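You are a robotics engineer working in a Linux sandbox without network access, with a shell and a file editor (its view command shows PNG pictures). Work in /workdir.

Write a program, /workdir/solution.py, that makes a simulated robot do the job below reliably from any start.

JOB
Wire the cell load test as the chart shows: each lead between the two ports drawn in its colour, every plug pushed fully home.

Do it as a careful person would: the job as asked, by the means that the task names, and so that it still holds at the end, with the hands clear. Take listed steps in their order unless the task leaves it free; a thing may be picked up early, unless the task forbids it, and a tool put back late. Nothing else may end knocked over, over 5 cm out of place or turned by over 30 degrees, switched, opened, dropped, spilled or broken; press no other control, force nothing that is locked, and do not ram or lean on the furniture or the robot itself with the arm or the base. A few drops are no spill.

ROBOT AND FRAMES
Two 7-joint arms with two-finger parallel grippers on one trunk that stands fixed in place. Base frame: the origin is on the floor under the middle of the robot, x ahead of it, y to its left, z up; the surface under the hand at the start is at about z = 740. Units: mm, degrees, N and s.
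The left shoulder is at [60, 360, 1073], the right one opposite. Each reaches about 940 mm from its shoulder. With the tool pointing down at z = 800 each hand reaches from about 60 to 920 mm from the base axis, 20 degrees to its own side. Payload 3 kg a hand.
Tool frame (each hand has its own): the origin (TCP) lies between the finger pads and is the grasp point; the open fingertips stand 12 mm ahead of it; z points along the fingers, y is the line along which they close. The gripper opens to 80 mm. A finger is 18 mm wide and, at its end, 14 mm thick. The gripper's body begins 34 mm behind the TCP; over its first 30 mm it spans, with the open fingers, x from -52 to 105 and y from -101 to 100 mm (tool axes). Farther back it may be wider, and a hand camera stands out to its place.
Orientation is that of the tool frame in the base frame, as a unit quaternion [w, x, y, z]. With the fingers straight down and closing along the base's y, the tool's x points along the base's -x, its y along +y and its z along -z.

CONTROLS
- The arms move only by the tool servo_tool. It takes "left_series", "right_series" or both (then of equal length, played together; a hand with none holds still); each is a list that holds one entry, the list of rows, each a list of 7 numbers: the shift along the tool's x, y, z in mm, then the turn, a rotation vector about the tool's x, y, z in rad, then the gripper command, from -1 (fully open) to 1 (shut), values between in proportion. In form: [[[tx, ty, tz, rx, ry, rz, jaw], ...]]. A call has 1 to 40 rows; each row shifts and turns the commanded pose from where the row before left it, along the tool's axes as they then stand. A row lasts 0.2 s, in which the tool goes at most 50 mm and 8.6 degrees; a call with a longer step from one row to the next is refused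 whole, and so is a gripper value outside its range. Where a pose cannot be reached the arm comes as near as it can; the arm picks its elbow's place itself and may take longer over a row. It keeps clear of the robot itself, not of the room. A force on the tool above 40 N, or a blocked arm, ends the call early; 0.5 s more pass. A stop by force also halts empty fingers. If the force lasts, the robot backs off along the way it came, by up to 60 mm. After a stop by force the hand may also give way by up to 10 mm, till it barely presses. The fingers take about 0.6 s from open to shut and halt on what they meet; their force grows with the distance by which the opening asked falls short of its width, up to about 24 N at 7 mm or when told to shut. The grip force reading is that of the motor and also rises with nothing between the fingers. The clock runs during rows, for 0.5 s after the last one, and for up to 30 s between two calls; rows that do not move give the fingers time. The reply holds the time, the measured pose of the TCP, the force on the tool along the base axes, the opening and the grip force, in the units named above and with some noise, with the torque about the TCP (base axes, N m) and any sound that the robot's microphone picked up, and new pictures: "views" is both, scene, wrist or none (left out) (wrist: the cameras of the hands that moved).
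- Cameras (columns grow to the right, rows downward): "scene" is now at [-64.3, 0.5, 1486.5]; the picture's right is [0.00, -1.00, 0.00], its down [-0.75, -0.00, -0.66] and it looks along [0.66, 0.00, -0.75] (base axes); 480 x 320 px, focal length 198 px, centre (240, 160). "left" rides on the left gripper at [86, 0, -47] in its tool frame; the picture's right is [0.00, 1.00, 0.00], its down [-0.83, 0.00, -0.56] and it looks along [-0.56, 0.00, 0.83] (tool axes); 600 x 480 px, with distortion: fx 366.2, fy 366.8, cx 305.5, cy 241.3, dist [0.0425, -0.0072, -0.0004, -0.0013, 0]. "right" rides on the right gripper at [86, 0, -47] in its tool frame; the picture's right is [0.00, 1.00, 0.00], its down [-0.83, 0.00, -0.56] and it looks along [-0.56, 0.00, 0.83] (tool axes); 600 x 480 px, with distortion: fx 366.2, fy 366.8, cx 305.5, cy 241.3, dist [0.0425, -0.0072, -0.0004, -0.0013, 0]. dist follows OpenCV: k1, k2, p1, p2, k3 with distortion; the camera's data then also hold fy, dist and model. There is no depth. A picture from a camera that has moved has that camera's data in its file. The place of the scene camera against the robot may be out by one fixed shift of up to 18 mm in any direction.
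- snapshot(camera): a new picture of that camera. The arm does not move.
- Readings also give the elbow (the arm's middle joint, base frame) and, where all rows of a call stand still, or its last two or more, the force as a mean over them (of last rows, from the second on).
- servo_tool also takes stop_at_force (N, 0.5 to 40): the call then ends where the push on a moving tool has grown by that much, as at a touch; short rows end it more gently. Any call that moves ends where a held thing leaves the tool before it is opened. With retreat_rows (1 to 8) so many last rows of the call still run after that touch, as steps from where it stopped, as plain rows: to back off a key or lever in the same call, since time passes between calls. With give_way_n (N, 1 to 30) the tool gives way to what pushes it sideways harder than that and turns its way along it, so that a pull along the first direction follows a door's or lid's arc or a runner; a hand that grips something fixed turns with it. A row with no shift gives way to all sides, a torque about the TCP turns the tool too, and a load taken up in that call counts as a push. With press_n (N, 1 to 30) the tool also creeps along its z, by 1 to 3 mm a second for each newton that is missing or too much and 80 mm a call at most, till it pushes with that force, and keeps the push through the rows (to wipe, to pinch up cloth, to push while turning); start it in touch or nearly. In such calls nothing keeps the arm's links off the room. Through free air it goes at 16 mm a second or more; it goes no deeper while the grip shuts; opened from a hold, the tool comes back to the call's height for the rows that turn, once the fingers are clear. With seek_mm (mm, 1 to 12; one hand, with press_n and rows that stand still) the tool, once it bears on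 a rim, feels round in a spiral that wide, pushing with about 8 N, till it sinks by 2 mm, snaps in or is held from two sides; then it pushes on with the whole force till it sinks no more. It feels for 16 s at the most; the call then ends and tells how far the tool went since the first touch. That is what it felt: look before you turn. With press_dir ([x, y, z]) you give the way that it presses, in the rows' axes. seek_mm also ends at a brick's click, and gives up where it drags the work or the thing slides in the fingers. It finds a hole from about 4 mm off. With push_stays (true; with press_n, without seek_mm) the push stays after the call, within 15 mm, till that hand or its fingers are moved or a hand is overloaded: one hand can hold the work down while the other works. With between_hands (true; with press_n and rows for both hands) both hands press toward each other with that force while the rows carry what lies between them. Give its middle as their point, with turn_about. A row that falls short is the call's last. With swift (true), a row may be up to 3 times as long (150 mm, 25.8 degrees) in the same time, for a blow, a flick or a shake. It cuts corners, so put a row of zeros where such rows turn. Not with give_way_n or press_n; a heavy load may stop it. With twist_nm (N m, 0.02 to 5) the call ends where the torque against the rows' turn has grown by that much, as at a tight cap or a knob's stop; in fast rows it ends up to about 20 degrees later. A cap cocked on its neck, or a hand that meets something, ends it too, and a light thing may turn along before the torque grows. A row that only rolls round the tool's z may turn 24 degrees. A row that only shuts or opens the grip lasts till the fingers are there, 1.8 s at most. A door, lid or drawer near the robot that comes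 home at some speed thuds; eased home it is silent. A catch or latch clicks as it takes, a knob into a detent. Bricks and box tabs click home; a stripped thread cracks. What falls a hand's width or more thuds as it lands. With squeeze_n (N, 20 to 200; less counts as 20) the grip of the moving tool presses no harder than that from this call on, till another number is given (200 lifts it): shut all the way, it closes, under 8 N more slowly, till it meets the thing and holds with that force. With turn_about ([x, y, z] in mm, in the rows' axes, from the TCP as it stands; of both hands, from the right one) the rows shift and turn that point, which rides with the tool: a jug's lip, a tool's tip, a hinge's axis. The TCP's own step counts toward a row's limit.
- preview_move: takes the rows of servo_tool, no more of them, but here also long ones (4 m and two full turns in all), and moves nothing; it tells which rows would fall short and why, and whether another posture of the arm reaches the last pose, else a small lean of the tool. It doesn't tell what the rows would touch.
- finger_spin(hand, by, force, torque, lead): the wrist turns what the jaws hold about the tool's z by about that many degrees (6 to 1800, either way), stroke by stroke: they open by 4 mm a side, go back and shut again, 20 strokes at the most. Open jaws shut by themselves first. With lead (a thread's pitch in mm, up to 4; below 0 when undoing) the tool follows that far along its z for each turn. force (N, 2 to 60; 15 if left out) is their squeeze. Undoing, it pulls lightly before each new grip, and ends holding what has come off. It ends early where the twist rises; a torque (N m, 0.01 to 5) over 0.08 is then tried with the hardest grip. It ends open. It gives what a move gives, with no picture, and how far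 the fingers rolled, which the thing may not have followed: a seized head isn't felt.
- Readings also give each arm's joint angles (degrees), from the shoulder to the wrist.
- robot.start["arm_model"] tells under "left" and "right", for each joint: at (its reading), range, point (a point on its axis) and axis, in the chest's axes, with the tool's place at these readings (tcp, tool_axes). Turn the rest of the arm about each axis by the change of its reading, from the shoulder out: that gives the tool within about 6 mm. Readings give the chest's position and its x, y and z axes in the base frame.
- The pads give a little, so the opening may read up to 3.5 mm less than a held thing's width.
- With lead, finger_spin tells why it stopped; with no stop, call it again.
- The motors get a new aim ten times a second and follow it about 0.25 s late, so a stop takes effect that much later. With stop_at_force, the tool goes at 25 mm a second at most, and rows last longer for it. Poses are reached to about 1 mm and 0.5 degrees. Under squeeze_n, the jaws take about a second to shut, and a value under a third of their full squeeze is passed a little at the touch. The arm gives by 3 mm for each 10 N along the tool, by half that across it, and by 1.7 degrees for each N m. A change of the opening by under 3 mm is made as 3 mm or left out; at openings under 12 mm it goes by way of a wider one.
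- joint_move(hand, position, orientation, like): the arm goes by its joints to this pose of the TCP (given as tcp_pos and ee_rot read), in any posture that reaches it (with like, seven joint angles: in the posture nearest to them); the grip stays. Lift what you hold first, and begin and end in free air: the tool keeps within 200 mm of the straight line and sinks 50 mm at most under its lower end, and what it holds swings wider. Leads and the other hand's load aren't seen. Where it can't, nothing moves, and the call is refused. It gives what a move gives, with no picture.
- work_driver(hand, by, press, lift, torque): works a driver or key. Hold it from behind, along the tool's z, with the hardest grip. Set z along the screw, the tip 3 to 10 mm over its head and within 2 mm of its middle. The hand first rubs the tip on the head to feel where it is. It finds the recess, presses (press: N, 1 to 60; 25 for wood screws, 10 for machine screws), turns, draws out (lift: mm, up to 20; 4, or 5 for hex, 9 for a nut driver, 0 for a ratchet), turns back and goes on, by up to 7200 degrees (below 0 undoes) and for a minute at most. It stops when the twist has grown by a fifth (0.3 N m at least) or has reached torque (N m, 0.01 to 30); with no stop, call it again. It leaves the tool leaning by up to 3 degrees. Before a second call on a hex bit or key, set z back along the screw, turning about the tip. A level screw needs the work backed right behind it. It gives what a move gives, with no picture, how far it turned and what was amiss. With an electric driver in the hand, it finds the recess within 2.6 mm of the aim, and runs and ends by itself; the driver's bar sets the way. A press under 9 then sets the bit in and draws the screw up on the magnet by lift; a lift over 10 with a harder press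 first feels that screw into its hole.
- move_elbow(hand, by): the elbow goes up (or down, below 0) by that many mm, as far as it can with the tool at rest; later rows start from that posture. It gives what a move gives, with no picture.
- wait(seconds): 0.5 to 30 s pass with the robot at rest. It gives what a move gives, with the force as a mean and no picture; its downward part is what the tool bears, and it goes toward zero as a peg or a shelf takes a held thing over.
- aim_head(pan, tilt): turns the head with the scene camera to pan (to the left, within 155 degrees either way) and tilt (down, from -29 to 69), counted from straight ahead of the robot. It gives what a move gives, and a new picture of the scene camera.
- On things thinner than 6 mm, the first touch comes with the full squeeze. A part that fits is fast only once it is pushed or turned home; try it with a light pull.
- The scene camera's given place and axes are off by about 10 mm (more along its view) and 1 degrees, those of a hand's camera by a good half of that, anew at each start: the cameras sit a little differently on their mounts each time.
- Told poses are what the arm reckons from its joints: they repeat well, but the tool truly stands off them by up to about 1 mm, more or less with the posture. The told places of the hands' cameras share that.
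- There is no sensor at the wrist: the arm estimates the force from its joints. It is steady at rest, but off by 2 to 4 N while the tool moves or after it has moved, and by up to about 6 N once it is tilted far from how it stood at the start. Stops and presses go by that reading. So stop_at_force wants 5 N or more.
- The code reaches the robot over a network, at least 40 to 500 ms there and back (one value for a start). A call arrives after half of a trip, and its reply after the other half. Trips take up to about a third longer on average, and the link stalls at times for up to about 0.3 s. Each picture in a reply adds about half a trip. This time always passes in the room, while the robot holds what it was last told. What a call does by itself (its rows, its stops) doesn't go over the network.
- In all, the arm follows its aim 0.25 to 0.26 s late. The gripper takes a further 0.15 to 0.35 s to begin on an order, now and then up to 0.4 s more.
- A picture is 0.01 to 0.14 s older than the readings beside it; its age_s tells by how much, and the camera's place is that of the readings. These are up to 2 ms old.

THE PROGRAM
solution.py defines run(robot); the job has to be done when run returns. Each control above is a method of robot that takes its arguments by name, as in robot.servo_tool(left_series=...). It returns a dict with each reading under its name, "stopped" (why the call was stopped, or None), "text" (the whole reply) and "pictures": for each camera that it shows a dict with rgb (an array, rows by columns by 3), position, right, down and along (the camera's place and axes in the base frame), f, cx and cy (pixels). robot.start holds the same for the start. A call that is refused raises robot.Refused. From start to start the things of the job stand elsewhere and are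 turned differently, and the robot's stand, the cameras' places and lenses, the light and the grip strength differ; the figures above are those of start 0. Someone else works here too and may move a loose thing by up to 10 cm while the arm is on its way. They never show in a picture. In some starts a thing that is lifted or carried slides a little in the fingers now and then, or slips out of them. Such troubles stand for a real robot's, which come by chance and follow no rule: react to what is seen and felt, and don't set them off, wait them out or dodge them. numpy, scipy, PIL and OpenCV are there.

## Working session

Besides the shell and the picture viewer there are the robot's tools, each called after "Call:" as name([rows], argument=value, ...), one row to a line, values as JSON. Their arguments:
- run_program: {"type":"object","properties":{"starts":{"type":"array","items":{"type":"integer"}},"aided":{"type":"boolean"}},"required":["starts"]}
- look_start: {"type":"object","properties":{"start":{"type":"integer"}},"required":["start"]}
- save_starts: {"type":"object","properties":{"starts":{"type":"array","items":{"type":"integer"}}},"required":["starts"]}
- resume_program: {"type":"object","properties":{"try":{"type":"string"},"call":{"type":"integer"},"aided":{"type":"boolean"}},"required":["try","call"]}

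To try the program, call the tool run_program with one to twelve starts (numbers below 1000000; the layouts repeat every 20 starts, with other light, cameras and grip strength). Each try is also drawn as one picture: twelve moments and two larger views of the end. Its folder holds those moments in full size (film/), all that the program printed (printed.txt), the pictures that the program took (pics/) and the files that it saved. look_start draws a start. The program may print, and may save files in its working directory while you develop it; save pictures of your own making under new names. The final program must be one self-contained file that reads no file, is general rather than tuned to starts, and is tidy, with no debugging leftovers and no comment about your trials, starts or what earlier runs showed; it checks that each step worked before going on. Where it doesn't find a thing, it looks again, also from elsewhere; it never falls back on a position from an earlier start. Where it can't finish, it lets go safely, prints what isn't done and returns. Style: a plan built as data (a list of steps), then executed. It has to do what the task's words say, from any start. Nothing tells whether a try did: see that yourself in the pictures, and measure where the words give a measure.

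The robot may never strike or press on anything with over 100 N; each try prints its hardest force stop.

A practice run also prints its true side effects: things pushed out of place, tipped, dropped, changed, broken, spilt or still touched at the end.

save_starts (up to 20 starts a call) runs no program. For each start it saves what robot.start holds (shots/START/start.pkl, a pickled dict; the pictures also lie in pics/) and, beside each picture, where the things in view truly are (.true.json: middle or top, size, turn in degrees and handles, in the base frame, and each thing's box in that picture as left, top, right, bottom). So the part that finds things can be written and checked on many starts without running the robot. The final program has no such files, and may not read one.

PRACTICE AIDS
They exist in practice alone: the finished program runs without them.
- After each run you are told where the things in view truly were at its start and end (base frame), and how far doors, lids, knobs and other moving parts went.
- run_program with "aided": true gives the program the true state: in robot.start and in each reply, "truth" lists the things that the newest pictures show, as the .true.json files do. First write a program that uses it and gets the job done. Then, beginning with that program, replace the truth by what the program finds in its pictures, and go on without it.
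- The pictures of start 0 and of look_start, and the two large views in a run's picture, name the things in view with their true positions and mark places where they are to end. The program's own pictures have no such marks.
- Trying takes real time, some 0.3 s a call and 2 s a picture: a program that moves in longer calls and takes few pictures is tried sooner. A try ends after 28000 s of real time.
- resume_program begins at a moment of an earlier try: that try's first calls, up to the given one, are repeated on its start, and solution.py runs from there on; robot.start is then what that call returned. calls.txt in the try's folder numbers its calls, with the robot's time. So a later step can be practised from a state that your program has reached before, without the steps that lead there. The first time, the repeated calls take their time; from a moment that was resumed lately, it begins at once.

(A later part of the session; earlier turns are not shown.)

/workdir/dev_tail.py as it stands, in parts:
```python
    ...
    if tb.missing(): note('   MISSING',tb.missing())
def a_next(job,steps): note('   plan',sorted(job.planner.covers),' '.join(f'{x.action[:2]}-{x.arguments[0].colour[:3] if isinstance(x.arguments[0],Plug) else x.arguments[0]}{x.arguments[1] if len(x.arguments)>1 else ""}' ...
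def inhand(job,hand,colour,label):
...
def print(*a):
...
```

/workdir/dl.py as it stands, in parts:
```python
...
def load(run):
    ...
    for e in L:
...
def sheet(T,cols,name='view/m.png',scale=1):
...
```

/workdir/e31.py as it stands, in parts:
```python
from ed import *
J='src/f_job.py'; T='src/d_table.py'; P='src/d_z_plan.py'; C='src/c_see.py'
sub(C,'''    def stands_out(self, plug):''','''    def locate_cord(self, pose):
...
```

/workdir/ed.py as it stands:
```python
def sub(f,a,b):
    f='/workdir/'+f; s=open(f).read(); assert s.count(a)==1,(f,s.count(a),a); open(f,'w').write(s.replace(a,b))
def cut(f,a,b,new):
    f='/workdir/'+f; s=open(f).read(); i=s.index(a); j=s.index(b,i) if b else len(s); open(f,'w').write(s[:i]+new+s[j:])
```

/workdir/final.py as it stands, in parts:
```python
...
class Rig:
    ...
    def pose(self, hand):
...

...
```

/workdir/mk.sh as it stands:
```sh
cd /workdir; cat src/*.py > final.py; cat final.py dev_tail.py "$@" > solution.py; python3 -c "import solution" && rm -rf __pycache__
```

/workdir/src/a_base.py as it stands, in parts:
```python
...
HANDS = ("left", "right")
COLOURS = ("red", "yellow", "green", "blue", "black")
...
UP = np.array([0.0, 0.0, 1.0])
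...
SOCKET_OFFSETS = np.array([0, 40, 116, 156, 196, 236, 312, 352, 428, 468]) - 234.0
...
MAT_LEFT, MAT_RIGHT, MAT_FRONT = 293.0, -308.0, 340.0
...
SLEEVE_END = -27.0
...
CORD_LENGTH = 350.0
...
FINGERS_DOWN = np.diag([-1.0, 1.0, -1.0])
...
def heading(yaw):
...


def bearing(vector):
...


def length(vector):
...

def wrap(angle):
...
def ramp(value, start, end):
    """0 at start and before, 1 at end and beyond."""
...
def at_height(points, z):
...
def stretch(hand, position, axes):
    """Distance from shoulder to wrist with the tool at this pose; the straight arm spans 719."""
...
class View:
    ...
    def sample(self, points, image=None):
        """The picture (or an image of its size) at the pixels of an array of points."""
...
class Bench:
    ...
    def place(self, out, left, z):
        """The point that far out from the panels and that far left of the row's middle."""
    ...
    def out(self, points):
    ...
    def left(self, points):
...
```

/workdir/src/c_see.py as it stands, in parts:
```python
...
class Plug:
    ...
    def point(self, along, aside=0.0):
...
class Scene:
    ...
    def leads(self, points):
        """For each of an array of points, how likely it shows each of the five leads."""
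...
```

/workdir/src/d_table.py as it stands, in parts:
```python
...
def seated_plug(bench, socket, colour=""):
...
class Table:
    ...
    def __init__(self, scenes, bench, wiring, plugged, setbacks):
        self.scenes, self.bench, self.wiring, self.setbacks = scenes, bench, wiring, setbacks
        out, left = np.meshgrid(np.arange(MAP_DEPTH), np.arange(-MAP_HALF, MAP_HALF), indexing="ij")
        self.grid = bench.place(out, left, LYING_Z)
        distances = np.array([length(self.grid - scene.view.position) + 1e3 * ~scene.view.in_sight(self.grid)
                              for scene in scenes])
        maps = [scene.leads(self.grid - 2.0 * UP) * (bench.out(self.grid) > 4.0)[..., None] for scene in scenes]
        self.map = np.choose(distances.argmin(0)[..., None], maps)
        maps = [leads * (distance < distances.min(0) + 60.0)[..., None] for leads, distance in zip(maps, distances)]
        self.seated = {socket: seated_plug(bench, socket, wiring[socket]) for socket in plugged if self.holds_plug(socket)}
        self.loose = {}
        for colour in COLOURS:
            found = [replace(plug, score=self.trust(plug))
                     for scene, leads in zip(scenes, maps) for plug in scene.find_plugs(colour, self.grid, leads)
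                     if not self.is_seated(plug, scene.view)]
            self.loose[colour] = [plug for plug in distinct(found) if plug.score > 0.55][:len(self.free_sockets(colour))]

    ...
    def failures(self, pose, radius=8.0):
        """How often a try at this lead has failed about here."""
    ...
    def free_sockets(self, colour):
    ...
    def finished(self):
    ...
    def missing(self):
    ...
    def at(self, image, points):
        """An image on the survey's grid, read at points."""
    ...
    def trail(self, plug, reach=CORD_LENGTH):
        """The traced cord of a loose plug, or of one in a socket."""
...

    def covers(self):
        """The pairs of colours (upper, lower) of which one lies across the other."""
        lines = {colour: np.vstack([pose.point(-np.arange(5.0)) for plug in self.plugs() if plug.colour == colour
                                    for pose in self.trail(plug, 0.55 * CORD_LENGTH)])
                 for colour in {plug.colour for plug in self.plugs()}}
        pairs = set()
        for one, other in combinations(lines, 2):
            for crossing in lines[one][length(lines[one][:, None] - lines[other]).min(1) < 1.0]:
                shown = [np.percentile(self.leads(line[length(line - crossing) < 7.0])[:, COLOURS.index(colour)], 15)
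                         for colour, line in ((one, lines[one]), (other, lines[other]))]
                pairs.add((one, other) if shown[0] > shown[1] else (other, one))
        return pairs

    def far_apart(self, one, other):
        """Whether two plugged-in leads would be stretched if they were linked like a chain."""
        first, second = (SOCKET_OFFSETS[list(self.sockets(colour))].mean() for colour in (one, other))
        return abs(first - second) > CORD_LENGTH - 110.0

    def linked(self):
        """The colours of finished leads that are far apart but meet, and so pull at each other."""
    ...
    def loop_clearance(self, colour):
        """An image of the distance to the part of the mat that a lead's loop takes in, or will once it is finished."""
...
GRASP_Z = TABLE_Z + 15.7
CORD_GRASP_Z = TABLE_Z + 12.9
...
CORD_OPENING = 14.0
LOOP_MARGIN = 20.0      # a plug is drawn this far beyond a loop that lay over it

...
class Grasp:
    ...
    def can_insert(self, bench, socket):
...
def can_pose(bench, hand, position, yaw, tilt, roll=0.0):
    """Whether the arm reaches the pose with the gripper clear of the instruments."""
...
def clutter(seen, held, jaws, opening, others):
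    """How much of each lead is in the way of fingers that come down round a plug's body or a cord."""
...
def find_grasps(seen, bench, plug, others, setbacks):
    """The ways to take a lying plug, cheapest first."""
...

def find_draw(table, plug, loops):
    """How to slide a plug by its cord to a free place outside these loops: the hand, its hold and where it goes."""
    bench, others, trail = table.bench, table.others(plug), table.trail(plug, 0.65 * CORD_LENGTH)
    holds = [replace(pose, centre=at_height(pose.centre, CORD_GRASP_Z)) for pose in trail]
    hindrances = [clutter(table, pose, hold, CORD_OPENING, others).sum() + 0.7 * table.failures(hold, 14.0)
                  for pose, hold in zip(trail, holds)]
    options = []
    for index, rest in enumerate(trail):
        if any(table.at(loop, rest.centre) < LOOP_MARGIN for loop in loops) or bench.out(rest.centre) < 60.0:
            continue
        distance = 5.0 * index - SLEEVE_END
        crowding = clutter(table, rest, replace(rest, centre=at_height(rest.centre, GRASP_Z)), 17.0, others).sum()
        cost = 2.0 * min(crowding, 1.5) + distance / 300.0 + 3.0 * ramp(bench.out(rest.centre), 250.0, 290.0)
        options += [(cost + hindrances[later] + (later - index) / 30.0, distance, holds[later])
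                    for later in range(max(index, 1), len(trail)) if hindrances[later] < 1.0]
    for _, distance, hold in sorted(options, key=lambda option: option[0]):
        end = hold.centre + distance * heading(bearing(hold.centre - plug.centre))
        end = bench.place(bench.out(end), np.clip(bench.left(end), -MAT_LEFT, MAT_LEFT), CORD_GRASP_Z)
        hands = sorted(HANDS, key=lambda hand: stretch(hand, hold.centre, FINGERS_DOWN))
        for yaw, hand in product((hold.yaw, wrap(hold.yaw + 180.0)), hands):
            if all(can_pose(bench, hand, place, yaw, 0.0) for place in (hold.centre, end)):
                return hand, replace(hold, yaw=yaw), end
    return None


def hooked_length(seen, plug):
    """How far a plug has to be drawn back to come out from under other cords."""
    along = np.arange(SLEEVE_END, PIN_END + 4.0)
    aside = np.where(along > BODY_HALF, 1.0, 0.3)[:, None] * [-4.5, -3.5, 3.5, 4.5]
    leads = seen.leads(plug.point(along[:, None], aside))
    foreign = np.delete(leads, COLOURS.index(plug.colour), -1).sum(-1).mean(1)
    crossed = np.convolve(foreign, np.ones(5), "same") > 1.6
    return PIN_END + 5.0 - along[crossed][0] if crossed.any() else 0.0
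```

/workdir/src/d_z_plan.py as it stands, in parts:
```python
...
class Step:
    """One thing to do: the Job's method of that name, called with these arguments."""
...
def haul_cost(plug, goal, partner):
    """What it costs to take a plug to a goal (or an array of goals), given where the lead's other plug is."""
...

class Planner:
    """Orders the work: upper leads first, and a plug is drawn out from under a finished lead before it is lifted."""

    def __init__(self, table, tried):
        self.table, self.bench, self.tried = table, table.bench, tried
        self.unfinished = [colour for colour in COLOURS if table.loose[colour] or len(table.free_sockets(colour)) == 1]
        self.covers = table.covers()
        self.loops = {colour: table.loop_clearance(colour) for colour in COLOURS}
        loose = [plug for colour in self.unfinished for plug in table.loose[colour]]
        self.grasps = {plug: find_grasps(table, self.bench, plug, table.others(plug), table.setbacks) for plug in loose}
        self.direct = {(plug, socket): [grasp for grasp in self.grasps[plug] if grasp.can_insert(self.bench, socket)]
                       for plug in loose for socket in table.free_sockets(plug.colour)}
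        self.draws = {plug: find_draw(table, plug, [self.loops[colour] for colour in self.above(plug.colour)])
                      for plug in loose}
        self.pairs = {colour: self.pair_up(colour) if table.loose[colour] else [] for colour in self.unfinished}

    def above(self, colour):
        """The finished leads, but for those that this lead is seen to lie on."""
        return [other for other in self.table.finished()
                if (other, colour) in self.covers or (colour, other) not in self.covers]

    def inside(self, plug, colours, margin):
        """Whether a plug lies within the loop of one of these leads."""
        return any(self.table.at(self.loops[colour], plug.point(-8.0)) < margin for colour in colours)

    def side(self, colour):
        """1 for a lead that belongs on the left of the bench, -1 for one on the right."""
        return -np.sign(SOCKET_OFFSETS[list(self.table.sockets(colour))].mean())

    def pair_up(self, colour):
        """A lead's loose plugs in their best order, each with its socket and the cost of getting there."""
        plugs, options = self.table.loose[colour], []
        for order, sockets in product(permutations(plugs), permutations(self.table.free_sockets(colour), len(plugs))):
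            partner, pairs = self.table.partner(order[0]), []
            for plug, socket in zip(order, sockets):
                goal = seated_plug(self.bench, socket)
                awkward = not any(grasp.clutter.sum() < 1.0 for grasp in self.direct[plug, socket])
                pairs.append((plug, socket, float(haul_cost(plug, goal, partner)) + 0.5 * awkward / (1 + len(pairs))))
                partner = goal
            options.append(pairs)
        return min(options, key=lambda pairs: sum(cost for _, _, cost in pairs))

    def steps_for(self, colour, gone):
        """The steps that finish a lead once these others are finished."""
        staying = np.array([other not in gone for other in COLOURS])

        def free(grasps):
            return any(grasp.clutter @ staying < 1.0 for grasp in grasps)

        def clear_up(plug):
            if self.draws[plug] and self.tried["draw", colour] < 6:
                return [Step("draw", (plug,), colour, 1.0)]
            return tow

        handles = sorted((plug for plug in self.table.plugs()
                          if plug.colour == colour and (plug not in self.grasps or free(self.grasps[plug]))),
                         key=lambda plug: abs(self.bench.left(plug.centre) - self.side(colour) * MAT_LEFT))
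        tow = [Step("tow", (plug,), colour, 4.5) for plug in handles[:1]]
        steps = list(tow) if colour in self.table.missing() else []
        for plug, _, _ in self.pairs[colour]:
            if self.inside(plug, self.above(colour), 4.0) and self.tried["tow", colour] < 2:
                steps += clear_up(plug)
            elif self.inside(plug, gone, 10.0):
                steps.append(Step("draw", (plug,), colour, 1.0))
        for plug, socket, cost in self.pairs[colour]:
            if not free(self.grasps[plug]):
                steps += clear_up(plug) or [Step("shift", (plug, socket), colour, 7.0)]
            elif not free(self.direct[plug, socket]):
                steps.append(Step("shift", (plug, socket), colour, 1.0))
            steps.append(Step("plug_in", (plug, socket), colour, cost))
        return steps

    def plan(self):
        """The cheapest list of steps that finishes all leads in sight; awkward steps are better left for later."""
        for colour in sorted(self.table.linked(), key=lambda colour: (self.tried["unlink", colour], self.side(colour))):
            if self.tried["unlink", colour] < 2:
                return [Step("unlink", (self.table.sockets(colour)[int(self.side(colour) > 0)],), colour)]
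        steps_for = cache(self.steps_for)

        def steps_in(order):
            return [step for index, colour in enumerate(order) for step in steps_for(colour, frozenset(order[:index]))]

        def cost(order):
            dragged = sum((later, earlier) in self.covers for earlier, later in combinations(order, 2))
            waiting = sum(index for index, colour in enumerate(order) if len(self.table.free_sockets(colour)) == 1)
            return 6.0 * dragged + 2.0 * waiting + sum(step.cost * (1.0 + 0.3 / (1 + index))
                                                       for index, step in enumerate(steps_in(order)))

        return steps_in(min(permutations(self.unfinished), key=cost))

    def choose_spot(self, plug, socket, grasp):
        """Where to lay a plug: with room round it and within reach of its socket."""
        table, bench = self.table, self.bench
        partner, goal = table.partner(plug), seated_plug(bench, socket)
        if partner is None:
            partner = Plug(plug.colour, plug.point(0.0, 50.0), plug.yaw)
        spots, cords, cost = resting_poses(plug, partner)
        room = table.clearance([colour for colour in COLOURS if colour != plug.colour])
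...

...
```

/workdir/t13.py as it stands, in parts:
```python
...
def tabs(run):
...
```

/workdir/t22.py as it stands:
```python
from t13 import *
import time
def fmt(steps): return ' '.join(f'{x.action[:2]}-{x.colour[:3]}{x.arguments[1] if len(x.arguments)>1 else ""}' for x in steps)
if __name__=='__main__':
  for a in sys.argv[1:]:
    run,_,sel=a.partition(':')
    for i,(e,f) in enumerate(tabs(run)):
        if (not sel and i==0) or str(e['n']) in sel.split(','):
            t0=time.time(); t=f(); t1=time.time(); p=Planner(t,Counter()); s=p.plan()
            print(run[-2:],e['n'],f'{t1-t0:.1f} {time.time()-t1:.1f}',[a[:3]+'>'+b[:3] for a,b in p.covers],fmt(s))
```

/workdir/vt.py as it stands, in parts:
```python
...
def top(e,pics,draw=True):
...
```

View /workdir/view/m.png

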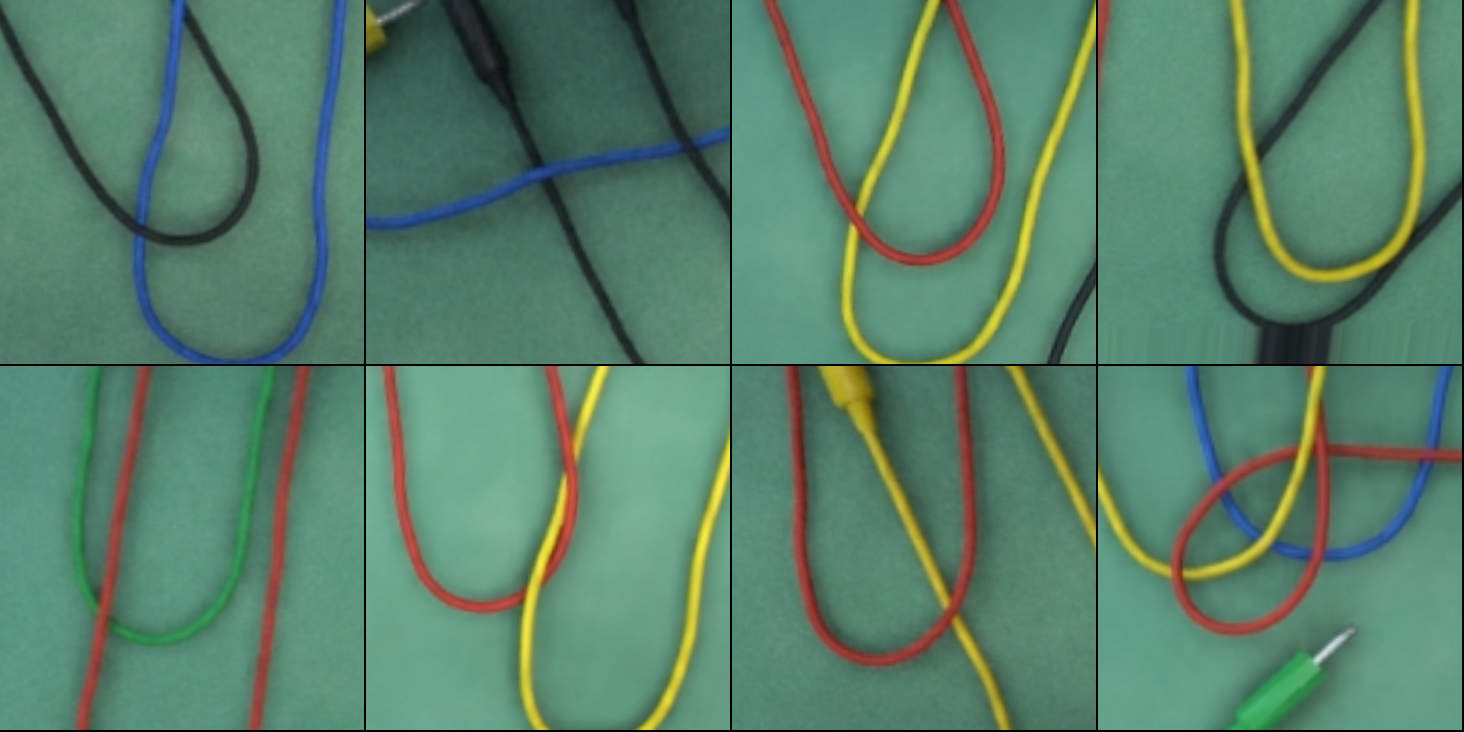

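```bash
cd /workdir && cat > t24.py <<'E'
from t13 import *
import random
R=[]
def profile(t,plug):
    tr=t.trail(plug)
    pts=np.concatenate([p.point(-np.arange(5.0)[:,None],np.arange(-4,4.1,.5)) for p in tr])
    w=t.leads(pts).sum(1)*.5
    return pts[:,8],w
for run in sys.argv[1:]:
    for i,(e,f) in enumerate(tabs(run)):
        if i%3: continue
        t=f()
        for c in COLOURS:
            for plug in t.loose[c][:1]:
                P,w=profile(t,plug); k=COLOURS.index(c); own=w[:,k]; fo=np.delete(w,k,1); 
                if len(own)<20: continue
                hit=np.r_[0,fo.max(1)>2.0,0]; 
                for a,b in np.flatnonzero(np.diff(hit)).reshape(-1,2):
                    j=a+np.argmin(own[a:b]); oc=[x for x in COLOURS if x!=c][fo[j].argmax()]
                    O,A=np.meshgrid(t.bench.out(P[j])+np.arange(-15,15,.33),t.bench.left(P[j])-np.arange(-15,15,.33),indexing='ij'); g=t.bench.place(O,A,744)
                    v=min((s.view for s in t.scenes),key=lambda v:length(v.position-P[j]))
                    R.append((float(own[j]),float(fo[j].max()),float(np.median(own)),c,oc,j,v.sample(g)))
pickle.dump(R,open('cross.pkl','wb')); print(len(R),np.histogram([r[0] for r in R],np.arange(0,5,.25))[0])
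E
python3 t24.py 019_start{25,26,27,28,29,31,32,35,37,38}; cat > t25.py <<'E'
from dl import *
import sys,random
R=[r for r in pickle.load(open('cross.pkl','rb')) if float(sys.argv[1])<r[0]<float(sys.argv[2])]
random.seed(0); R=sorted(random.sample(R,min(len(R),96)),key=lambda r:r[0]); T=[]
for r in R:
    im=np.ascontiguousarray(r[6].clip(0,255).astype(np.uint8)); cv2.putText(im,f'{r[3][:3]} {r[0]:.1f}',(0,12),0,.45,(255,255,255),1); cv2.putText(im,f'{r[4][:3]} {r[1]:.1f}',(0,88),0,.45,(255,255,255),1); T.append(im)
sheet(T,16)
E
python3 t25.py 0.15 2.4
```

```text
319 [142  12   8  14  12   4   8   6  16  14   9  14  11   8  13   9   2   3   3]
(558, 1488, 3)
```

View /workdir/view/m.png

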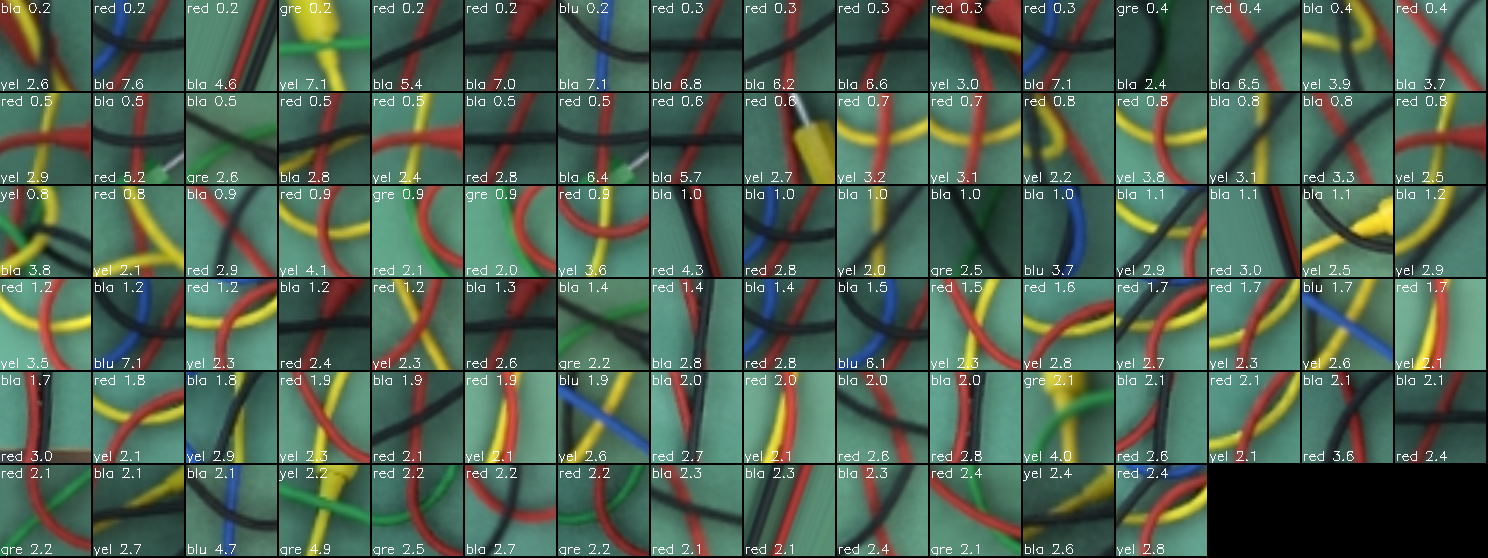

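```bash
cd /workdir && cat > e32.py <<'E'
from ed import *
T='src/d_table.py'
sub(T,'''        self.map = np.choose(distances.argmin(0)[..., None], maps)
''','''        nearest = distances.argmin(0)[..., None]
        self.map = np.choose(nearest, maps)
        self.rgb = np.choose(nearest, [scene.view.sample(self.grid - 2.0 * UP) for scene in scenes])
''')
cut(T,'    def covers(self):','    def far_apart','''    def crossings(self, plug):
        """The leads that meet a plug's cord: how far along it, their colour and whether they lie on top."""
        own = COLOURS.index(plug.colour)
        cuts = np.vstack([pose.point(-np.arange(5.0)[:, None], np.arange(-6.0, 6.1, 0.5)) for pose in self.trail(plug)])
        leads, rgb, middle = self.leads(cuts), self.at(self.rgb, cuts), slice(9, 16)
        found = []
        for other in set(range(len(COLOURS))) - {own}:
            met = leads[:, 4:-4, other].sum(1) > 4.0
            for start, end in np.flatnonzero(np.diff(np.r_[0, met, 0])).reshape(-1, 2):
                near = slice(max(start - 10, 0), end + 10)
                weights = leads[near][..., [own, other]] ** 4 + 1e-9
                mine, theirs = np.einsum("ijk,ijc->kc", weights, rgb[near]) / weights.sum((0, 1))[:, None]
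                # A cord that lies on top keeps its colour all the way across the other.
                break_up = length(rgb[start:end, middle] - mine).min(1) / max(length(theirs - mine), 1.0)
                found.append((start + break_up.argmax(), COLOURS[other], break_up.max()))
        return found

''')
E
python3 e32.py; cat > t24.py <<'E'
from t13 import *
R=[]
for run in sys.argv[1:]:
    for i,(e,f) in enumerate(tabs(run)):
        if i%3: continue
        t=f()
        for c in COLOURS:
            for plug in t.loose[c][:1]:
                tr=t.trail(plug)
                for j,oc,b in t.crossings(plug):
                    P=tr[j//5].point(-(j%5))
                    O,A=np.meshgrid(t.bench.out(P)+np.arange(-15,15,.33),t.bench.left(P)-np.arange(-15,15,.33),indexing='ij'); g=t.bench.place(O,A,744)
                    v=min((s.view for s in t.scenes),key=lambda v:length(v.position-P))
                    R.append((float(b),j/100,0,c,oc,j,v.sample(g)))
pickle.dump(R,open('cross.pkl','wb')); print(len(R),np.histogram([r[0] for r in R],np.arange(0,1.5,.1))[0])
E
python3 t24.py 019_start{25,26,27,28,29,31,32,35,37,38}; sed -i 's/{r\[0\]:.1f}/{r[0]:.2f}/' t25.py; python3 t25.py 0.3 0.78
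```

```text
324 [102  47  17   3   2   1   3   7  21  62  37  15   6   1]
(93, 1488, 3)
```

View /workdir/view/m.png

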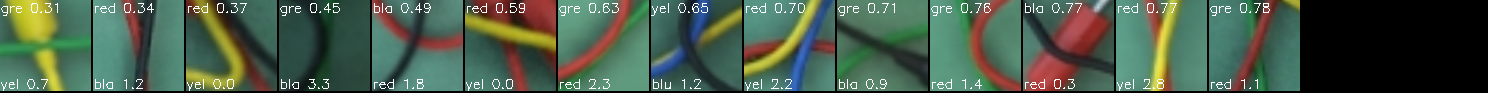

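```bash
cd /workdir && cat > e33.py <<'E'
from ed import *
T='src/d_table.py'; P='src/d_z_plan.py'
sub(T,'COLOURS[other], break_up.max()))','COLOURS[other], break_up.max() > 0.55))')
cut(T,'def find_draw(','def hooked_length','''def find_draw(table, plug, loops, beyond):
    """How to slide a plug by its cord to a free place: the hand, its hold and where it goes; or None.

    The plug has to come out of these loops, and past the place that lies so far along its cord.
    """
    bench, others, trail = table.bench, table.others(plug), table.trail(plug, 0.7 * CORD_LENGTH)
    anchors = [other.point(SLEEVE_END) for other in table.seated.values() if other.colour == plug.colour]
    holds = [replace(pose, centre=at_height(pose.centre, CORD_GRASP_Z)) for pose in trail]
    hindrances = [clutter(table, pose, hold, CORD_OPENING, others).sum() + 0.7 * table.failures(hold, 14.0)
                  for pose, hold in zip(trail, holds)]
    options = []
    for index, rest in enumerate(trail):
        margins = [table.at(loop, rest.centre) for loop in loops] + [5.0 * index - beyond, bench.out(rest.centre) - 40.0]
        if min(margins) >= DRAW_MARGIN:
            distance = 5.0 * index - SLEEVE_END
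            crowding = clutter(table, rest, replace(rest, centre=at_height(rest.centre, GRASP_Z)), 17.0, others).sum()
            cost = 2.0 * min(crowding, 1.5) + distance / 300.0 + 3.0 * ramp(bench.out(rest.centre), 250.0, 290.0)
            options += [(cost + hindrances[later] + (later - index + abs(swing) / 4.0) / 30.0, distance, later, swing)
                        for later in range(max(index, 1), len(trail)) if hindrances[later] < 1.0
                        for swing in (0.0, -25.0, 25.0, -50.0, 50.0)]
    for _, distance, index, swing in sorted(options):
        hold = holds[index]
        end = hold.centre + distance * heading(bearing(hold.centre - plug.centre) + swing)
        taut = any(length(end - anchor) > CORD_LENGTH - 5.0 * index - 15.0 for anchor in anchors)
        if not taut and bench.out(end) > 60.0 and abs(bench.left(end)) < MAT_LEFT:
            hands = sorted(HANDS, key=lambda hand: stretch(hand, hold.centre, FINGERS_DOWN))
            for yaw, hand in product((hold.yaw, wrap(hold.yaw + 180.0)), hands):
                if all(can_pose(bench, hand, place, yaw, 0.0) for place in (hold.centre, end)):
                    return hand, replace(hold, yaw=yaw), end
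    return None


''')
sub(T,'LOOP_MARGIN = 20.0      # a plug is drawn this far beyond a loop that lay over it','DRAW_MARGIN = 20.0      # a plug is drawn this far beyond a cord that lay over its own')
cut(P,'class Planner:','    def choose_spot','''class Planner:
    """Orders the work so that leads do not get wound together.

    Upper leads go first, and a plug is drawn out from under other cords before it is lifted.
    """

    def __init__(self, table, tried):
        self.table, self.bench, self.tried = table, table.bench, tried
        self.unfinished = [colour for colour in COLOURS if table.loose[colour] or self.begun(colour)]
        self.loops = {colour: table.loop_clearance(colour) for colour in COLOURS}
        loose = [plug for colour in self.unfinished for plug in table.loose[colour]]
        self.crossings = {plug: table.crossings(plug) for plug in loose}
        self.grasps = {plug: find_grasps(table, self.bench, plug, table.others(plug), table.setbacks) for plug in loose}
        self.direct = {(plug, socket): [grasp for grasp in self.grasps[plug] if grasp.can_insert(self.bench, socket)]
                       for plug in loose for socket in table.free_sockets(plug.colour)}
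        self.draws, self.trapped = {}, set()
        for plug in loose:
            loops = [self.loops[colour] for colour in self.fences(plug)]
            places = [place for place, _, on_top in self.crossings[plug] if on_top and self.begun(plug.colour)]
            self.draws[plug] = find_draw(table, plug, loops, max(places, default=-DRAW_MARGIN))
            if (places or self.inside(plug, self.fences(plug), 4.0)) and tried["tow", plug.colour] < 2:
                self.trapped.add(plug)

    def begun(self, colour):
        return len(self.table.free_sockets(colour)) == 1

    def fences(self, plug):
        """The finished leads whose loops a plug must leave before its lead is begun: all that it does not lie on."""
        met = {(colour, on_top) for _, colour, on_top in self.crossings[plug]}
        return [colour for colour in self.table.finished()
                if not self.begun(plug.colour) and ((colour, True) in met or (colour, False) not in met)]

    def inside(self, plug, colours, margin):
        """Whether a plug lies within the loop of one of these leads."""
        return any(self.table.at(self.loops[colour], plug.point(-8.0)) < margin for colour in colours)

    def side(self, colour):
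        """1 for a lead that belongs on the left of the bench, -1 for one on the right."""
        return -np.sign(SOCKET_OFFSETS[list(self.table.sockets(colour))].mean())

    def steps_for(self, colour, gone):
        """The cheapest steps that finish a lead once these others are finished."""
        table, plugs = self.table, self.table.loose[colour]
        staying = np.array([other not in gone for other in COLOURS])

        def free(grasps):
            return any(grasp.clutter @ staying < 1.0 for grasp in grasps)

        def clear_up(plug):
            return [Step("draw", (plug,), colour, 1.0)] if self.draws[plug] and self.tried["draw", colour] < 7 else tow

        def upset(plug):
            """The cost of lifting a plug from under loose leads, which drags those along."""
            return sum(4.0 * ramp(place, 450.0, 0.0) for place, other, on_top in self.crossings[plug]
                       if on_top and other in self.unfinished and other not in gone and not self.begun(colour))

        def plug_ins(order, sockets):
            steps, partner = [], table.partner(order[0])
            for plug, socket in zip(order, sockets):
                goal, share = seated_plug(self.bench, socket), 1.0 if plug is order[0] else 0.5
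                if not free(self.grasps[plug]):
                    ways = clear_up(plug) or [Step("shift", (plug, socket), colour, 7.0)]
                    steps.append(replace(ways[0], cost=share * ways[0].cost))
                elif not free(self.direct[plug, socket]):
                    steps.append(Step("shift", (plug, socket), colour, share))
                cost = float(haul_cost(plug, goal, partner)) + upset(plug) * (plug is order[0])
                steps.append(Step("plug_in", (plug, socket), colour, cost))
                partner = goal
            return steps

        handles = sorted((plug for plug in table.plugs()
                          if plug.colour == colour and (plug not in plugs or free(self.grasps[plug]))),
                         key=lambda plug: abs(self.bench.left(plug.centre) - self.side(colour) * MAT_LEFT))
        tow = [Step("tow", (plug,), colour, 4.5) for plug in handles[:1]]
        first = list(tow) if colour in table.missing() else []
        for plug in plugs:
            if plug in self.trapped:
                first += clear_up(plug)
            elif self.inside(plug, gone, 10.0):
                first.append(Step("draw", (plug,), colour, 1.0))
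        options = [plug_ins(order, sockets) for order in permutations(plugs) if order
                   for sockets in permutations(table.free_sockets(colour), len(plugs))]
        return first + min(options, key=lambda steps: sum(step.cost for step in steps), default=[])

    def plan(self):
        """The cheapest list of steps that finishes all leads in sight; awkward steps are better left for later."""
        for colour in sorted(self.table.linked(), key=lambda colour: (self.tried["unlink", colour], self.side(colour))):
            if self.tried["unlink", colour] < 2:
                return [Step("unlink", (self.table.sockets(colour)[int(self.side(colour) > 0)],), colour)]
        steps_for = cache(self.steps_for)

        def steps_in(order):
            return [step for index, colour in enumerate(order) for step in steps_for(colour, frozenset(order[:index]))]

        def cost(order):
            waiting = sum(2.0 * index for index, colour in enumerate(order) if self.begun(colour))
            return waiting + sum(step.cost * (1.0 + 0.3 / (1 + index)) for index, step in enumerate(steps_in(order)))

        return steps_in(min(permutations(self.unfinished), key=cost))

''')
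sub('dev_tail.py',"sorted(job.planner.covers),","")
sub('t22.py',"[a[:3]+'>'+b[:3] for a,b in p.covers],","")
E
python3 e33.py && sh mk.sh && python3 t22.py 019_start{25,26,31,32,38} 019_start38:173,190,226,307 019_start26:77,148,258,355 019_start25:92,108,124 019_start31:77,146
```

```text
25 47 1.5 1.6 pl-red4 pl-red6 pl-bla5 pl-bla9 pl-gre8 pl-gre7 dr-yel dr-yel pl-yel0 pl-yel2 dr-blu pl-blu3 pl-blu1
26 47 1.4 1.6 pl-gre8 pl-gre7 pl-yel0 pl-yel2 pl-red6 pl-red4 pl-blu3 pl-blu1 dr-bla pl-bla5 pl-bla9
31 47 1.6 1.6 pl-yel0 pl-yel2 pl-red6 pl-red4 pl-bla5 pl-bla9 dr-gre pl-gre8 pl-gre7 pl-blu3 pl-blu1
32 47 1.4 1.5 pl-bla5 pl-bla9 pl-gre8 pl-gre7 pl-yel0 pl-yel2 dr-red pl-red6 pl-red4 dr-blu pl-blu3 pl-blu1
38 47 1.5 1.6 pl-bla5 pl-bla9 pl-gre8 pl-gre7 pl-blu3 pl-blu1 pl-yel0 pl-yel2 dr-red pl-red6 pl-red4
38 173 1.3 1.0 to-yel pl-yel2 pl-bla5 pl-bla9 pl-red4 pl-red6 pl-gre8 pl-gre7
38 190 1.1 0.9 pl-bla5 pl-bla9 pl-red4 pl-red6 pl-gre8 pl-gre7
38 226 1.1 0.6 pl-red4 pl-red6 pl-gre8 pl-gre7
38 307 1.1 0.6 pl-red6 to-red pl-red4 pl-gre8 pl-gre7
26 77 1.6 1.5 pl-gre7 pl-yel0 pl-yel2 pl-red6 pl-red4 pl-bla5 pl-bla9 pl-blu3 pl-blu1
26 148 1.0 0.9 dr-red pl-red6 dr-red pl-red4 pl-blu3 pl-blu1 pl-bla5 pl-bla9
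26 258 1.3 0.4 pl-red4 pl-red6
26 355 1.1 0.2 sh-red6 pl-red6
25 92 1.4 1.4 dr-yel pl-yel2 pl-red6 pl-red4 pl-blu3 pl-blu1 pl-bla9 pl-bla5 pl-gre7 pl-gre8
25 108 1.8 1.3 dr-yel pl-yel2 dr-blu pl-blu1 pl-red6 pl-red4 pl-bla9 pl-bla5 pl-gre7 pl-gre8
25 124 1.7 1.0 dr-yel dr-yel pl-yel2 pl-bla9 pl-bla5 dr-red pl-red6 pl-red4 pl-gre7 pl-gre8
31 77 1.6 1.3 to-yel sh-yel2 pl-yel2 pl-bla9 pl-bla5 pl-red6 pl-red4 pl-gre8 pl-gre7 pl-blu3 pl-blu1
31 146 2.5 1.0 pl-bla5 pl-bla9 pl-gre8 sh-gre7 pl-gre7 dr-red dr-red dr-red pl-red6 dr-red pl-red4 pl-blu3 pl-blu1
```

Call:
run_program(starts=[25,26,31,32,38,28])

```text
start 25: the program ran to its end; ended at 1083 s after 393 calls; force stops 0; side effects: none; picture: runs/020_start25/film.png
truly, at the start (base frame, mm): yellow test lead middle [425.0, -103.0, 743.0]; yellow test plug middle [546.0, -78.0, 746.0], turned -66.0 degrees; blue test lead middle [450.0, -259.0, 743.0]; blue test plug middle [572.0, -246.0, 746.0], turned -96.0 degrees; blue test plug middle [567.0, -298.0, 746.0], turned -96.0 degrees; red test lead middle [496.0, -45.0, 743.0]; red test plug middle [615.0, -7.0, 746.0], turned -83.0 degrees; red test plug middle [617.0, -60.0, 746.0], turned -84.0 degrees; green test lead middle [468.0, 147.0, 743.0]; green test plug middle [586.0, 180.0, 746.0], turned -87.0 degrees; green test plug middle [589.0, 128.0, 746.0], turned -87.0 degrees; black test lead middle [488.0, -210.0, 743.0]; black test plug middle [581.0, -130.0, 746.0], turned -61.0 degrees; black test plug middle [606.0, -176.0, 746.0], turned -61.0 degrees; dipole lid middle [592.0, -405.0, 746.0], turned -82.0 degrees; orange director element middle [487.0, -406.0, 753.0], turned -87.0 degrees
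truly, at the end (base frame, mm): yellow test lead middle [551.0, 135.0, 752.0]; yellow test plug middle [668.0, 80.0, 766.0], turned -90.0 degrees; blue test lead middle [555.0, 87.0, 750.0]; blue test plug middle [668.0, 156.0, 766.0], turned -90.0 degrees; blue test plug middle [668.0, 40.0, 766.0], turned -90.0 degrees; red test lead middle [551.0, -57.0, 751.0]; red test plug middle [668.0, 0.0, 766.0], turned -90.0 degrees; red test plug middle [669.0, -116.0, 766.0], turned -90.0 degrees; green test lead middle [553.0, -174.0, 756.0]; green test plug middle [669.0, -232.0, 766.0], turned -90.0 degrees; green test plug middle [669.0, -156.0, 766.0], turned 90.0 degrees; black test lead middle [570.0, -151.0, 756.0]; black test plug middle [669.0, -40.0, 766.0], turned -90.0 degrees; black test plug middle [669.0, -272.0, 766.0], turned -90.0 degrees; orange director element middle [487.0, -406.0, 753.0], turned -87.0 degrees; green director element middle [487.0, -467.0, 753.0], turned -94.0 degrees
All ten plugs are home as the chart shows.

start 26: the program ran to its end; ended at 1234 s after 384 calls; force stops 0; side effects: none; picture: runs/020_start26/film.png
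truly, at the start (base frame, mm): yellow test lead middle [460.0, -127.0, 743.0]; yellow test plug middle [582.0, -137.0, 746.0], turned -105.0 degrees; yellow test plug middle [569.0, -187.0, 746.0], turned -105.0 degrees; blue test lead middle [466.0, -406.0, 743.0]; blue test plug middle [577.0, -353.0, 746.0], turned -77.0 degrees; blue test plug middle [589.0, -404.0, 746.0], turned -77.0 degrees; red test lead middle [496.0, -94.0, 743.0]; red test plug middle [600.0, -30.0, 746.0], turned -72.0 degrees; red test plug middle [619.0, -79.0, 746.0], turned -71.0 degrees; green test lead middle [477.0, 35.0, 743.0]; green test plug middle [593.0, 76.0, 746.0], turned -82.0 degrees; green test plug middle [600.0, 25.0, 746.0], turned -82.0 degrees; black test lead middle [418.0, -202.0, 743.0]; black test plug middle [537.0, -235.0, 746.0], turned -118.0 degrees; black test plug middle [512.0, -281.0, 746.0], turned -118.0 degrees; orange director element middle [487.0, -506.0, 753.0], turned -87.0 degrees
truly, at the end (base frame, mm): yellow test lead middle [559.0, 12.0, 766.0]; yellow test plug middle [668.0, -20.0, 766.0], turned 90.0 degrees; yellow test plug middle [668.0, 96.0, 766.0], turned 90.0 degrees; blue test lead middle [563.0, -3.0, 753.0]; blue test plug middle [668.0, -60.0, 766.0], turned -90.0 degrees; blue test plug middle [668.0, 56.0, 766.0], turned -90.0 degrees; red test lead middle [552.0, -154.0, 752.0]; red test plug middle [669.0, -100.0, 766.0], turned -90.0 degrees; red test plug middle [669.0, -216.0, 766.0], turned -90.0 degrees; green test lead middle [550.0, -294.0, 750.0]; green test plug middle [669.0, -256.0, 766.0], turned -90.0 degrees; green test plug middle [669.0, -332.0, 766.0], turned -90.0 degrees; black test lead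 middle [605.0, -266.0, 756.0]; black test plug middle [668.0, -140.0, 766.0], turned -90.0 degrees; black test plug middle [669.0, -372.0, 766.0], turned -90.0 degrees; orange director element middle [487.0, -506.0, 753.0], turned -87.0 degrees
All ten plugs are home as the chart shows.

start 31: the program ran to its end; ended at 1013 s after 340 calls; force stops 0; side effects: none; picture: runs/020_start31/film.png
truly, at the start (base frame, mm): yellow test lead middle [532.0, -145.0, 743.0]; yellow test plug middle [651.0, -122.0, 746.0], turned -97.0 degrees; yellow test plug middle [654.0, -173.0, 746.0], turned -89.0 degrees; blue test lead middle [562.0, -401.0, 743.0]; blue test plug middle [684.0, -390.0, 746.0], turned -97.0 degrees; blue test plug middle [678.0, -441.0, 746.0], turned -97.0 degrees; red test lead middle [524.0, -39.0, 744.0]; red test plug middle [646.0, -32.0, 746.0], turned -98.0 degrees; red test plug middle [639.0, -83.0, 746.0], turned -99.0 degrees; green test lead middle [593.0, -37.0, 743.0]; green test plug middle [716.0, -30.0, 746.0], turned -100.0 degrees; green test plug middle [707.0, -82.0, 746.0], turned -100.0 degrees; black test lead middle [502.0, -167.0, 743.0]; black test plug middle [615.0, -219.0, 746.0], turned -130.0 degrees; black test plug middle [581.0, -259.0, 746.0], turned -121.0 degrees; orange director element middle [587.0, -506.0, 753.0], turned -87.0 degrees
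truly, at the end (base frame, mm): yellow test lead middle [660.0, 52.0, 751.0]; yellow test plug middle [768.0, 96.0, 766.0], turned -90.0 degrees; yellow test plug middle [768.0, -20.0, 766.0], turned -90.0 degrees; blue test lead middle [663.0, -4.0, 753.0]; blue test plug middle [768.0, -60.0, 766.0], turned -90.0 degrees; blue test plug middle [768.0, 56.0, 766.0], turned -90.0 degrees; red test lead middle [651.0, -157.0, 751.0]; red test plug middle [769.0, -100.0, 766.0], turned -90.0 degrees; red test plug middle [768.0, -216.0, 766.0], turned -90.0 degrees; green test lead middle [650.0, -292.0, 751.0]; green test plug middle [769.0, -256.0, 766.0], turned -90.0 degrees; green test plug middle [769.0, -332.0, 766.0], turned -90.0 degrees; black test lead middle [722.0, -268.0, 757.0]; black test plug middle [769.0, -372.0, 766.0], turned -91.0 degrees; orange director element middle [587.0, -506.0, 753.0], turned -87.0 degrees; green director element middle [587.0, -567.0, 753.0], turned -94.0 degrees
All ten plugs are home as the chart shows.

start 32: the program ran to its end; ended at 1440 s after 473 calls; force stops 0; side effects: none; picture: runs/020_start32/film.png
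truly, at the start (base frame, mm): yellow test lead middle [482.0, -126.0, 743.0]; yellow test plug middle [605.0, -112.0, 746.0], turned -96.0 degrees; yellow test plug middle [600.0, -164.0, 746.0], turned -96.0 degrees; blue test lead middle [469.0, -304.0, 743.0]; blue test plug middle [586.0, -341.0, 746.0], turned -120.0 degrees; blue test plug middle [560.0, -386.0, 746.0], turned -120.0 degrees; red test lead middle [547.0, -45.0, 743.0]; red test plug middle [669.0, -28.0, 746.0], turned -94.0 degrees; red test plug middle [665.0, -80.0, 746.0], turned -94.0 degrees; green test lead middle [444.0, -4.0, 743.0]; green test plug middle [567.0, 8.0, 746.0], turned -97.0 degrees; green test plug middle [561.0, -44.0, 746.0], turned -97.0 degrees; black test lead middle [495.0, -221.0, 743.0]; black test plug middle [618.0, -213.0, 746.0], turned -99.0 degrees; black test plug middle [611.0, -265.0, 746.0], turned -99.0 degrees; orange director element middle [537.0, -506.0, 753.0], turned -87.0 degrees
truly, at the end (base frame, mm): yellow test lead middle [677.0, -22.0, 758.0]; yellow test plug middle [718.0, 96.0, 766.0], turned -90.0 degrees; yellow test plug middle [718.0, -20.0, 766.0], turned -90.0 degrees; blue test lead middle [613.0, -4.0, 752.0]; blue test plug middle [719.0, -60.0, 766.0], turned -90.0 degrees; blue test plug middle [718.0, 56.0, 766.0], turned -90.0 degrees; red test lead middle [643.0, -184.0, 765.0]; red test plug middle [719.0, -216.0, 766.0], turned 96.0 degrees; red test plug middle [718.0, -100.0, 766.0], turned 90.0 degrees; green test lead middle [600.0, -295.0, 752.0]; green test plug middle [719.0, -256.0, 766.0], turned -90.0 degrees; green test plug middle [719.0, -332.0, 766.0], turned -90.0 degrees; black test lead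 middle [616.0, -255.0, 751.0]; black test plug middle [718.0, -140.0, 766.0], turned -90.0 degrees; black test plug middle [719.0, -372.0, 766.0], turned -90.0 degrees; orange director element middle [537.0, -506.0, 753.0], turned -87.0 degrees
All ten plugs are home as the chart shows.

start 38: the program ran to its end; ended at 1086 s after 425 calls; force stops 0; side effects: none; picture: runs/020_start38/film.png
truly, at the start (base frame, mm): yellow test lead middle [426.0, -63.0, 744.0]; yellow test plug middle [544.0, -74.0, 746.0], turned -108.0 degrees; yellow test plug middle [538.0, -120.0, 746.0], turned -107.0 degrees; blue test lead middle [431.0, -337.0, 743.0]; blue test plug middle [541.0, -283.0, 746.0], turned -76.0 degrees; blue test plug middle [554.0, -333.0, 746.0], turned -76.0 degrees; red test lead middle [473.0, -6.0, 744.0]; red test plug middle [589.0, 36.0, 746.0], turned -81.0 degrees; red test plug middle [596.0, -16.0, 746.0], turned -85.0 degrees; green test lead middle [418.0, 152.0, 743.0]; green test plug middle [539.0, 132.0, 746.0], turned -112.0 degrees; black test lead middle [430.0, -228.0, 743.0]; black test plug middle [535.0, -164.0, 746.0], turned -71.0 degrees; black test plug middle [552.0, -213.0, 746.0], turned -71.0 degrees; orange director element middle [487.0, -456.0, 753.0], turned -87.0 degrees; dipole lid middle [592.0, -455.0, 746.0], turned -82.0 degrees
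truly, at the end (base frame, mm): yellow test lead middle [560.0, 89.0, 754.0]; yellow test plug middle [668.0, 146.0, 766.0], turned 90.0 degrees; yellow test plug middle [668.0, 30.0, 766.0], turned 90.0 degrees; blue test lead middle [563.0, 46.0, 752.0]; blue test plug middle [669.0, -10.0, 766.0], turned -90.0 degrees; blue test plug middle [668.0, 106.0, 766.0], turned -90.0 degrees; red test lead middle [553.0, -109.0, 752.0]; red test plug middle [669.0, -50.0, 766.0], turned -90.0 degrees; red test plug middle [669.0, -166.0, 766.0], turned -90.0 degrees; green test lead middle [550.0, -243.0, 753.0]; green test plug middle [669.0, -206.0, 766.0], turned -90.0 degrees; green test plug middle [669.0, -282.0, 766.0], turned -90.0 degrees; black test lead middle [565.0, -207.0, 752.0]; black test plug middle [668.0, -90.0, 766.0], turned -89.0 degrees; black test plug middle [669.0, -322.0, 766.0], turned -90.0 degrees; orange director element middle [487.0, -456.0, 753.0], turned -87.0 degrees
All ten plugs are home as the chart shows.

start 28: the program ran to its end; ended at 984 s after 335 calls; force stops 0; side effects: none; picture: runs/020_start28/film.png
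truly, at the start (base frame, mm): yellow test lead middle [604.0, -16.0, 745.0]; yellow test plug middle [716.0, 33.0, 746.0], turned -78.0 degrees; yellow test plug middle [726.0, -18.0, 746.0], turned -78.0 degrees; blue test lead middle [551.0, -290.0, 743.0]; blue test plug middle [647.0, -214.0, 746.0], turned -64.0 degrees; blue test plug middle [670.0, -260.0, 746.0], turned -64.0 degrees; red test lead middle [519.0, 90.0, 743.0]; red test plug middle [630.0, 144.0, 746.0], turned -76.0 degrees; red test plug middle [641.0, 93.0, 746.0], turned -76.0 degrees; green test lead middle [538.0, 194.0, 743.0]; green test plug middle [654.0, 236.0, 746.0], turned -82.0 degrees; green test plug middle [661.0, 185.0, 746.0], turned -82.0 degrees; black test lead middle [454.0, 29.0, 742.0]; black test plug middle [576.0, 46.0, 746.0], turned -93.0 degrees; black test plug middle [572.0, -6.0, 746.0], turned -98.0 degrees; orange director element middle [587.0, -356.0, 753.0], turned -87.0 degrees
truly, at the end (base frame, mm): yellow test lead middle [673.0, 179.0, 753.0]; yellow test plug middle [768.0, 130.0, 766.0], turned -90.0 degrees; blue test lead middle [652.0, 143.0, 752.0]; blue test plug middle [768.0, 90.0, 766.0], turned -90.0 degrees; red test lead middle [716.0, -44.0, 753.0]; red test plug middle [768.0, -66.0, 766.0], turned -90.0 degrees; red test plug middle [768.0, 50.0, 766.0], turned -90.0 degrees; green test lead middle [653.0, -163.0, 752.0]; green test plug middle [768.0, -106.0, 766.0], turned -90.0 degrees; green test plug middle [768.0, -182.0, 766.0], turned -90.0 degrees; black test lead middle [665.0, -106.0, 753.0]; black test plug middle [768.0, 10.0, 766.0], turned -90.0 degrees; black test plug middle [768.0, -222.0, 766.0], turned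 -90.0 degrees; aerial boom middle [485.0, -566.0, 747.0], turned -90.0 degrees; green director element middle [587.0, -417.0, 753.0], turned -94.0 degrees; black dipole element middle [587.0, -479.0, 757.0], turned -88.0 degrees
All ten plugs are home as the chart shows.
```

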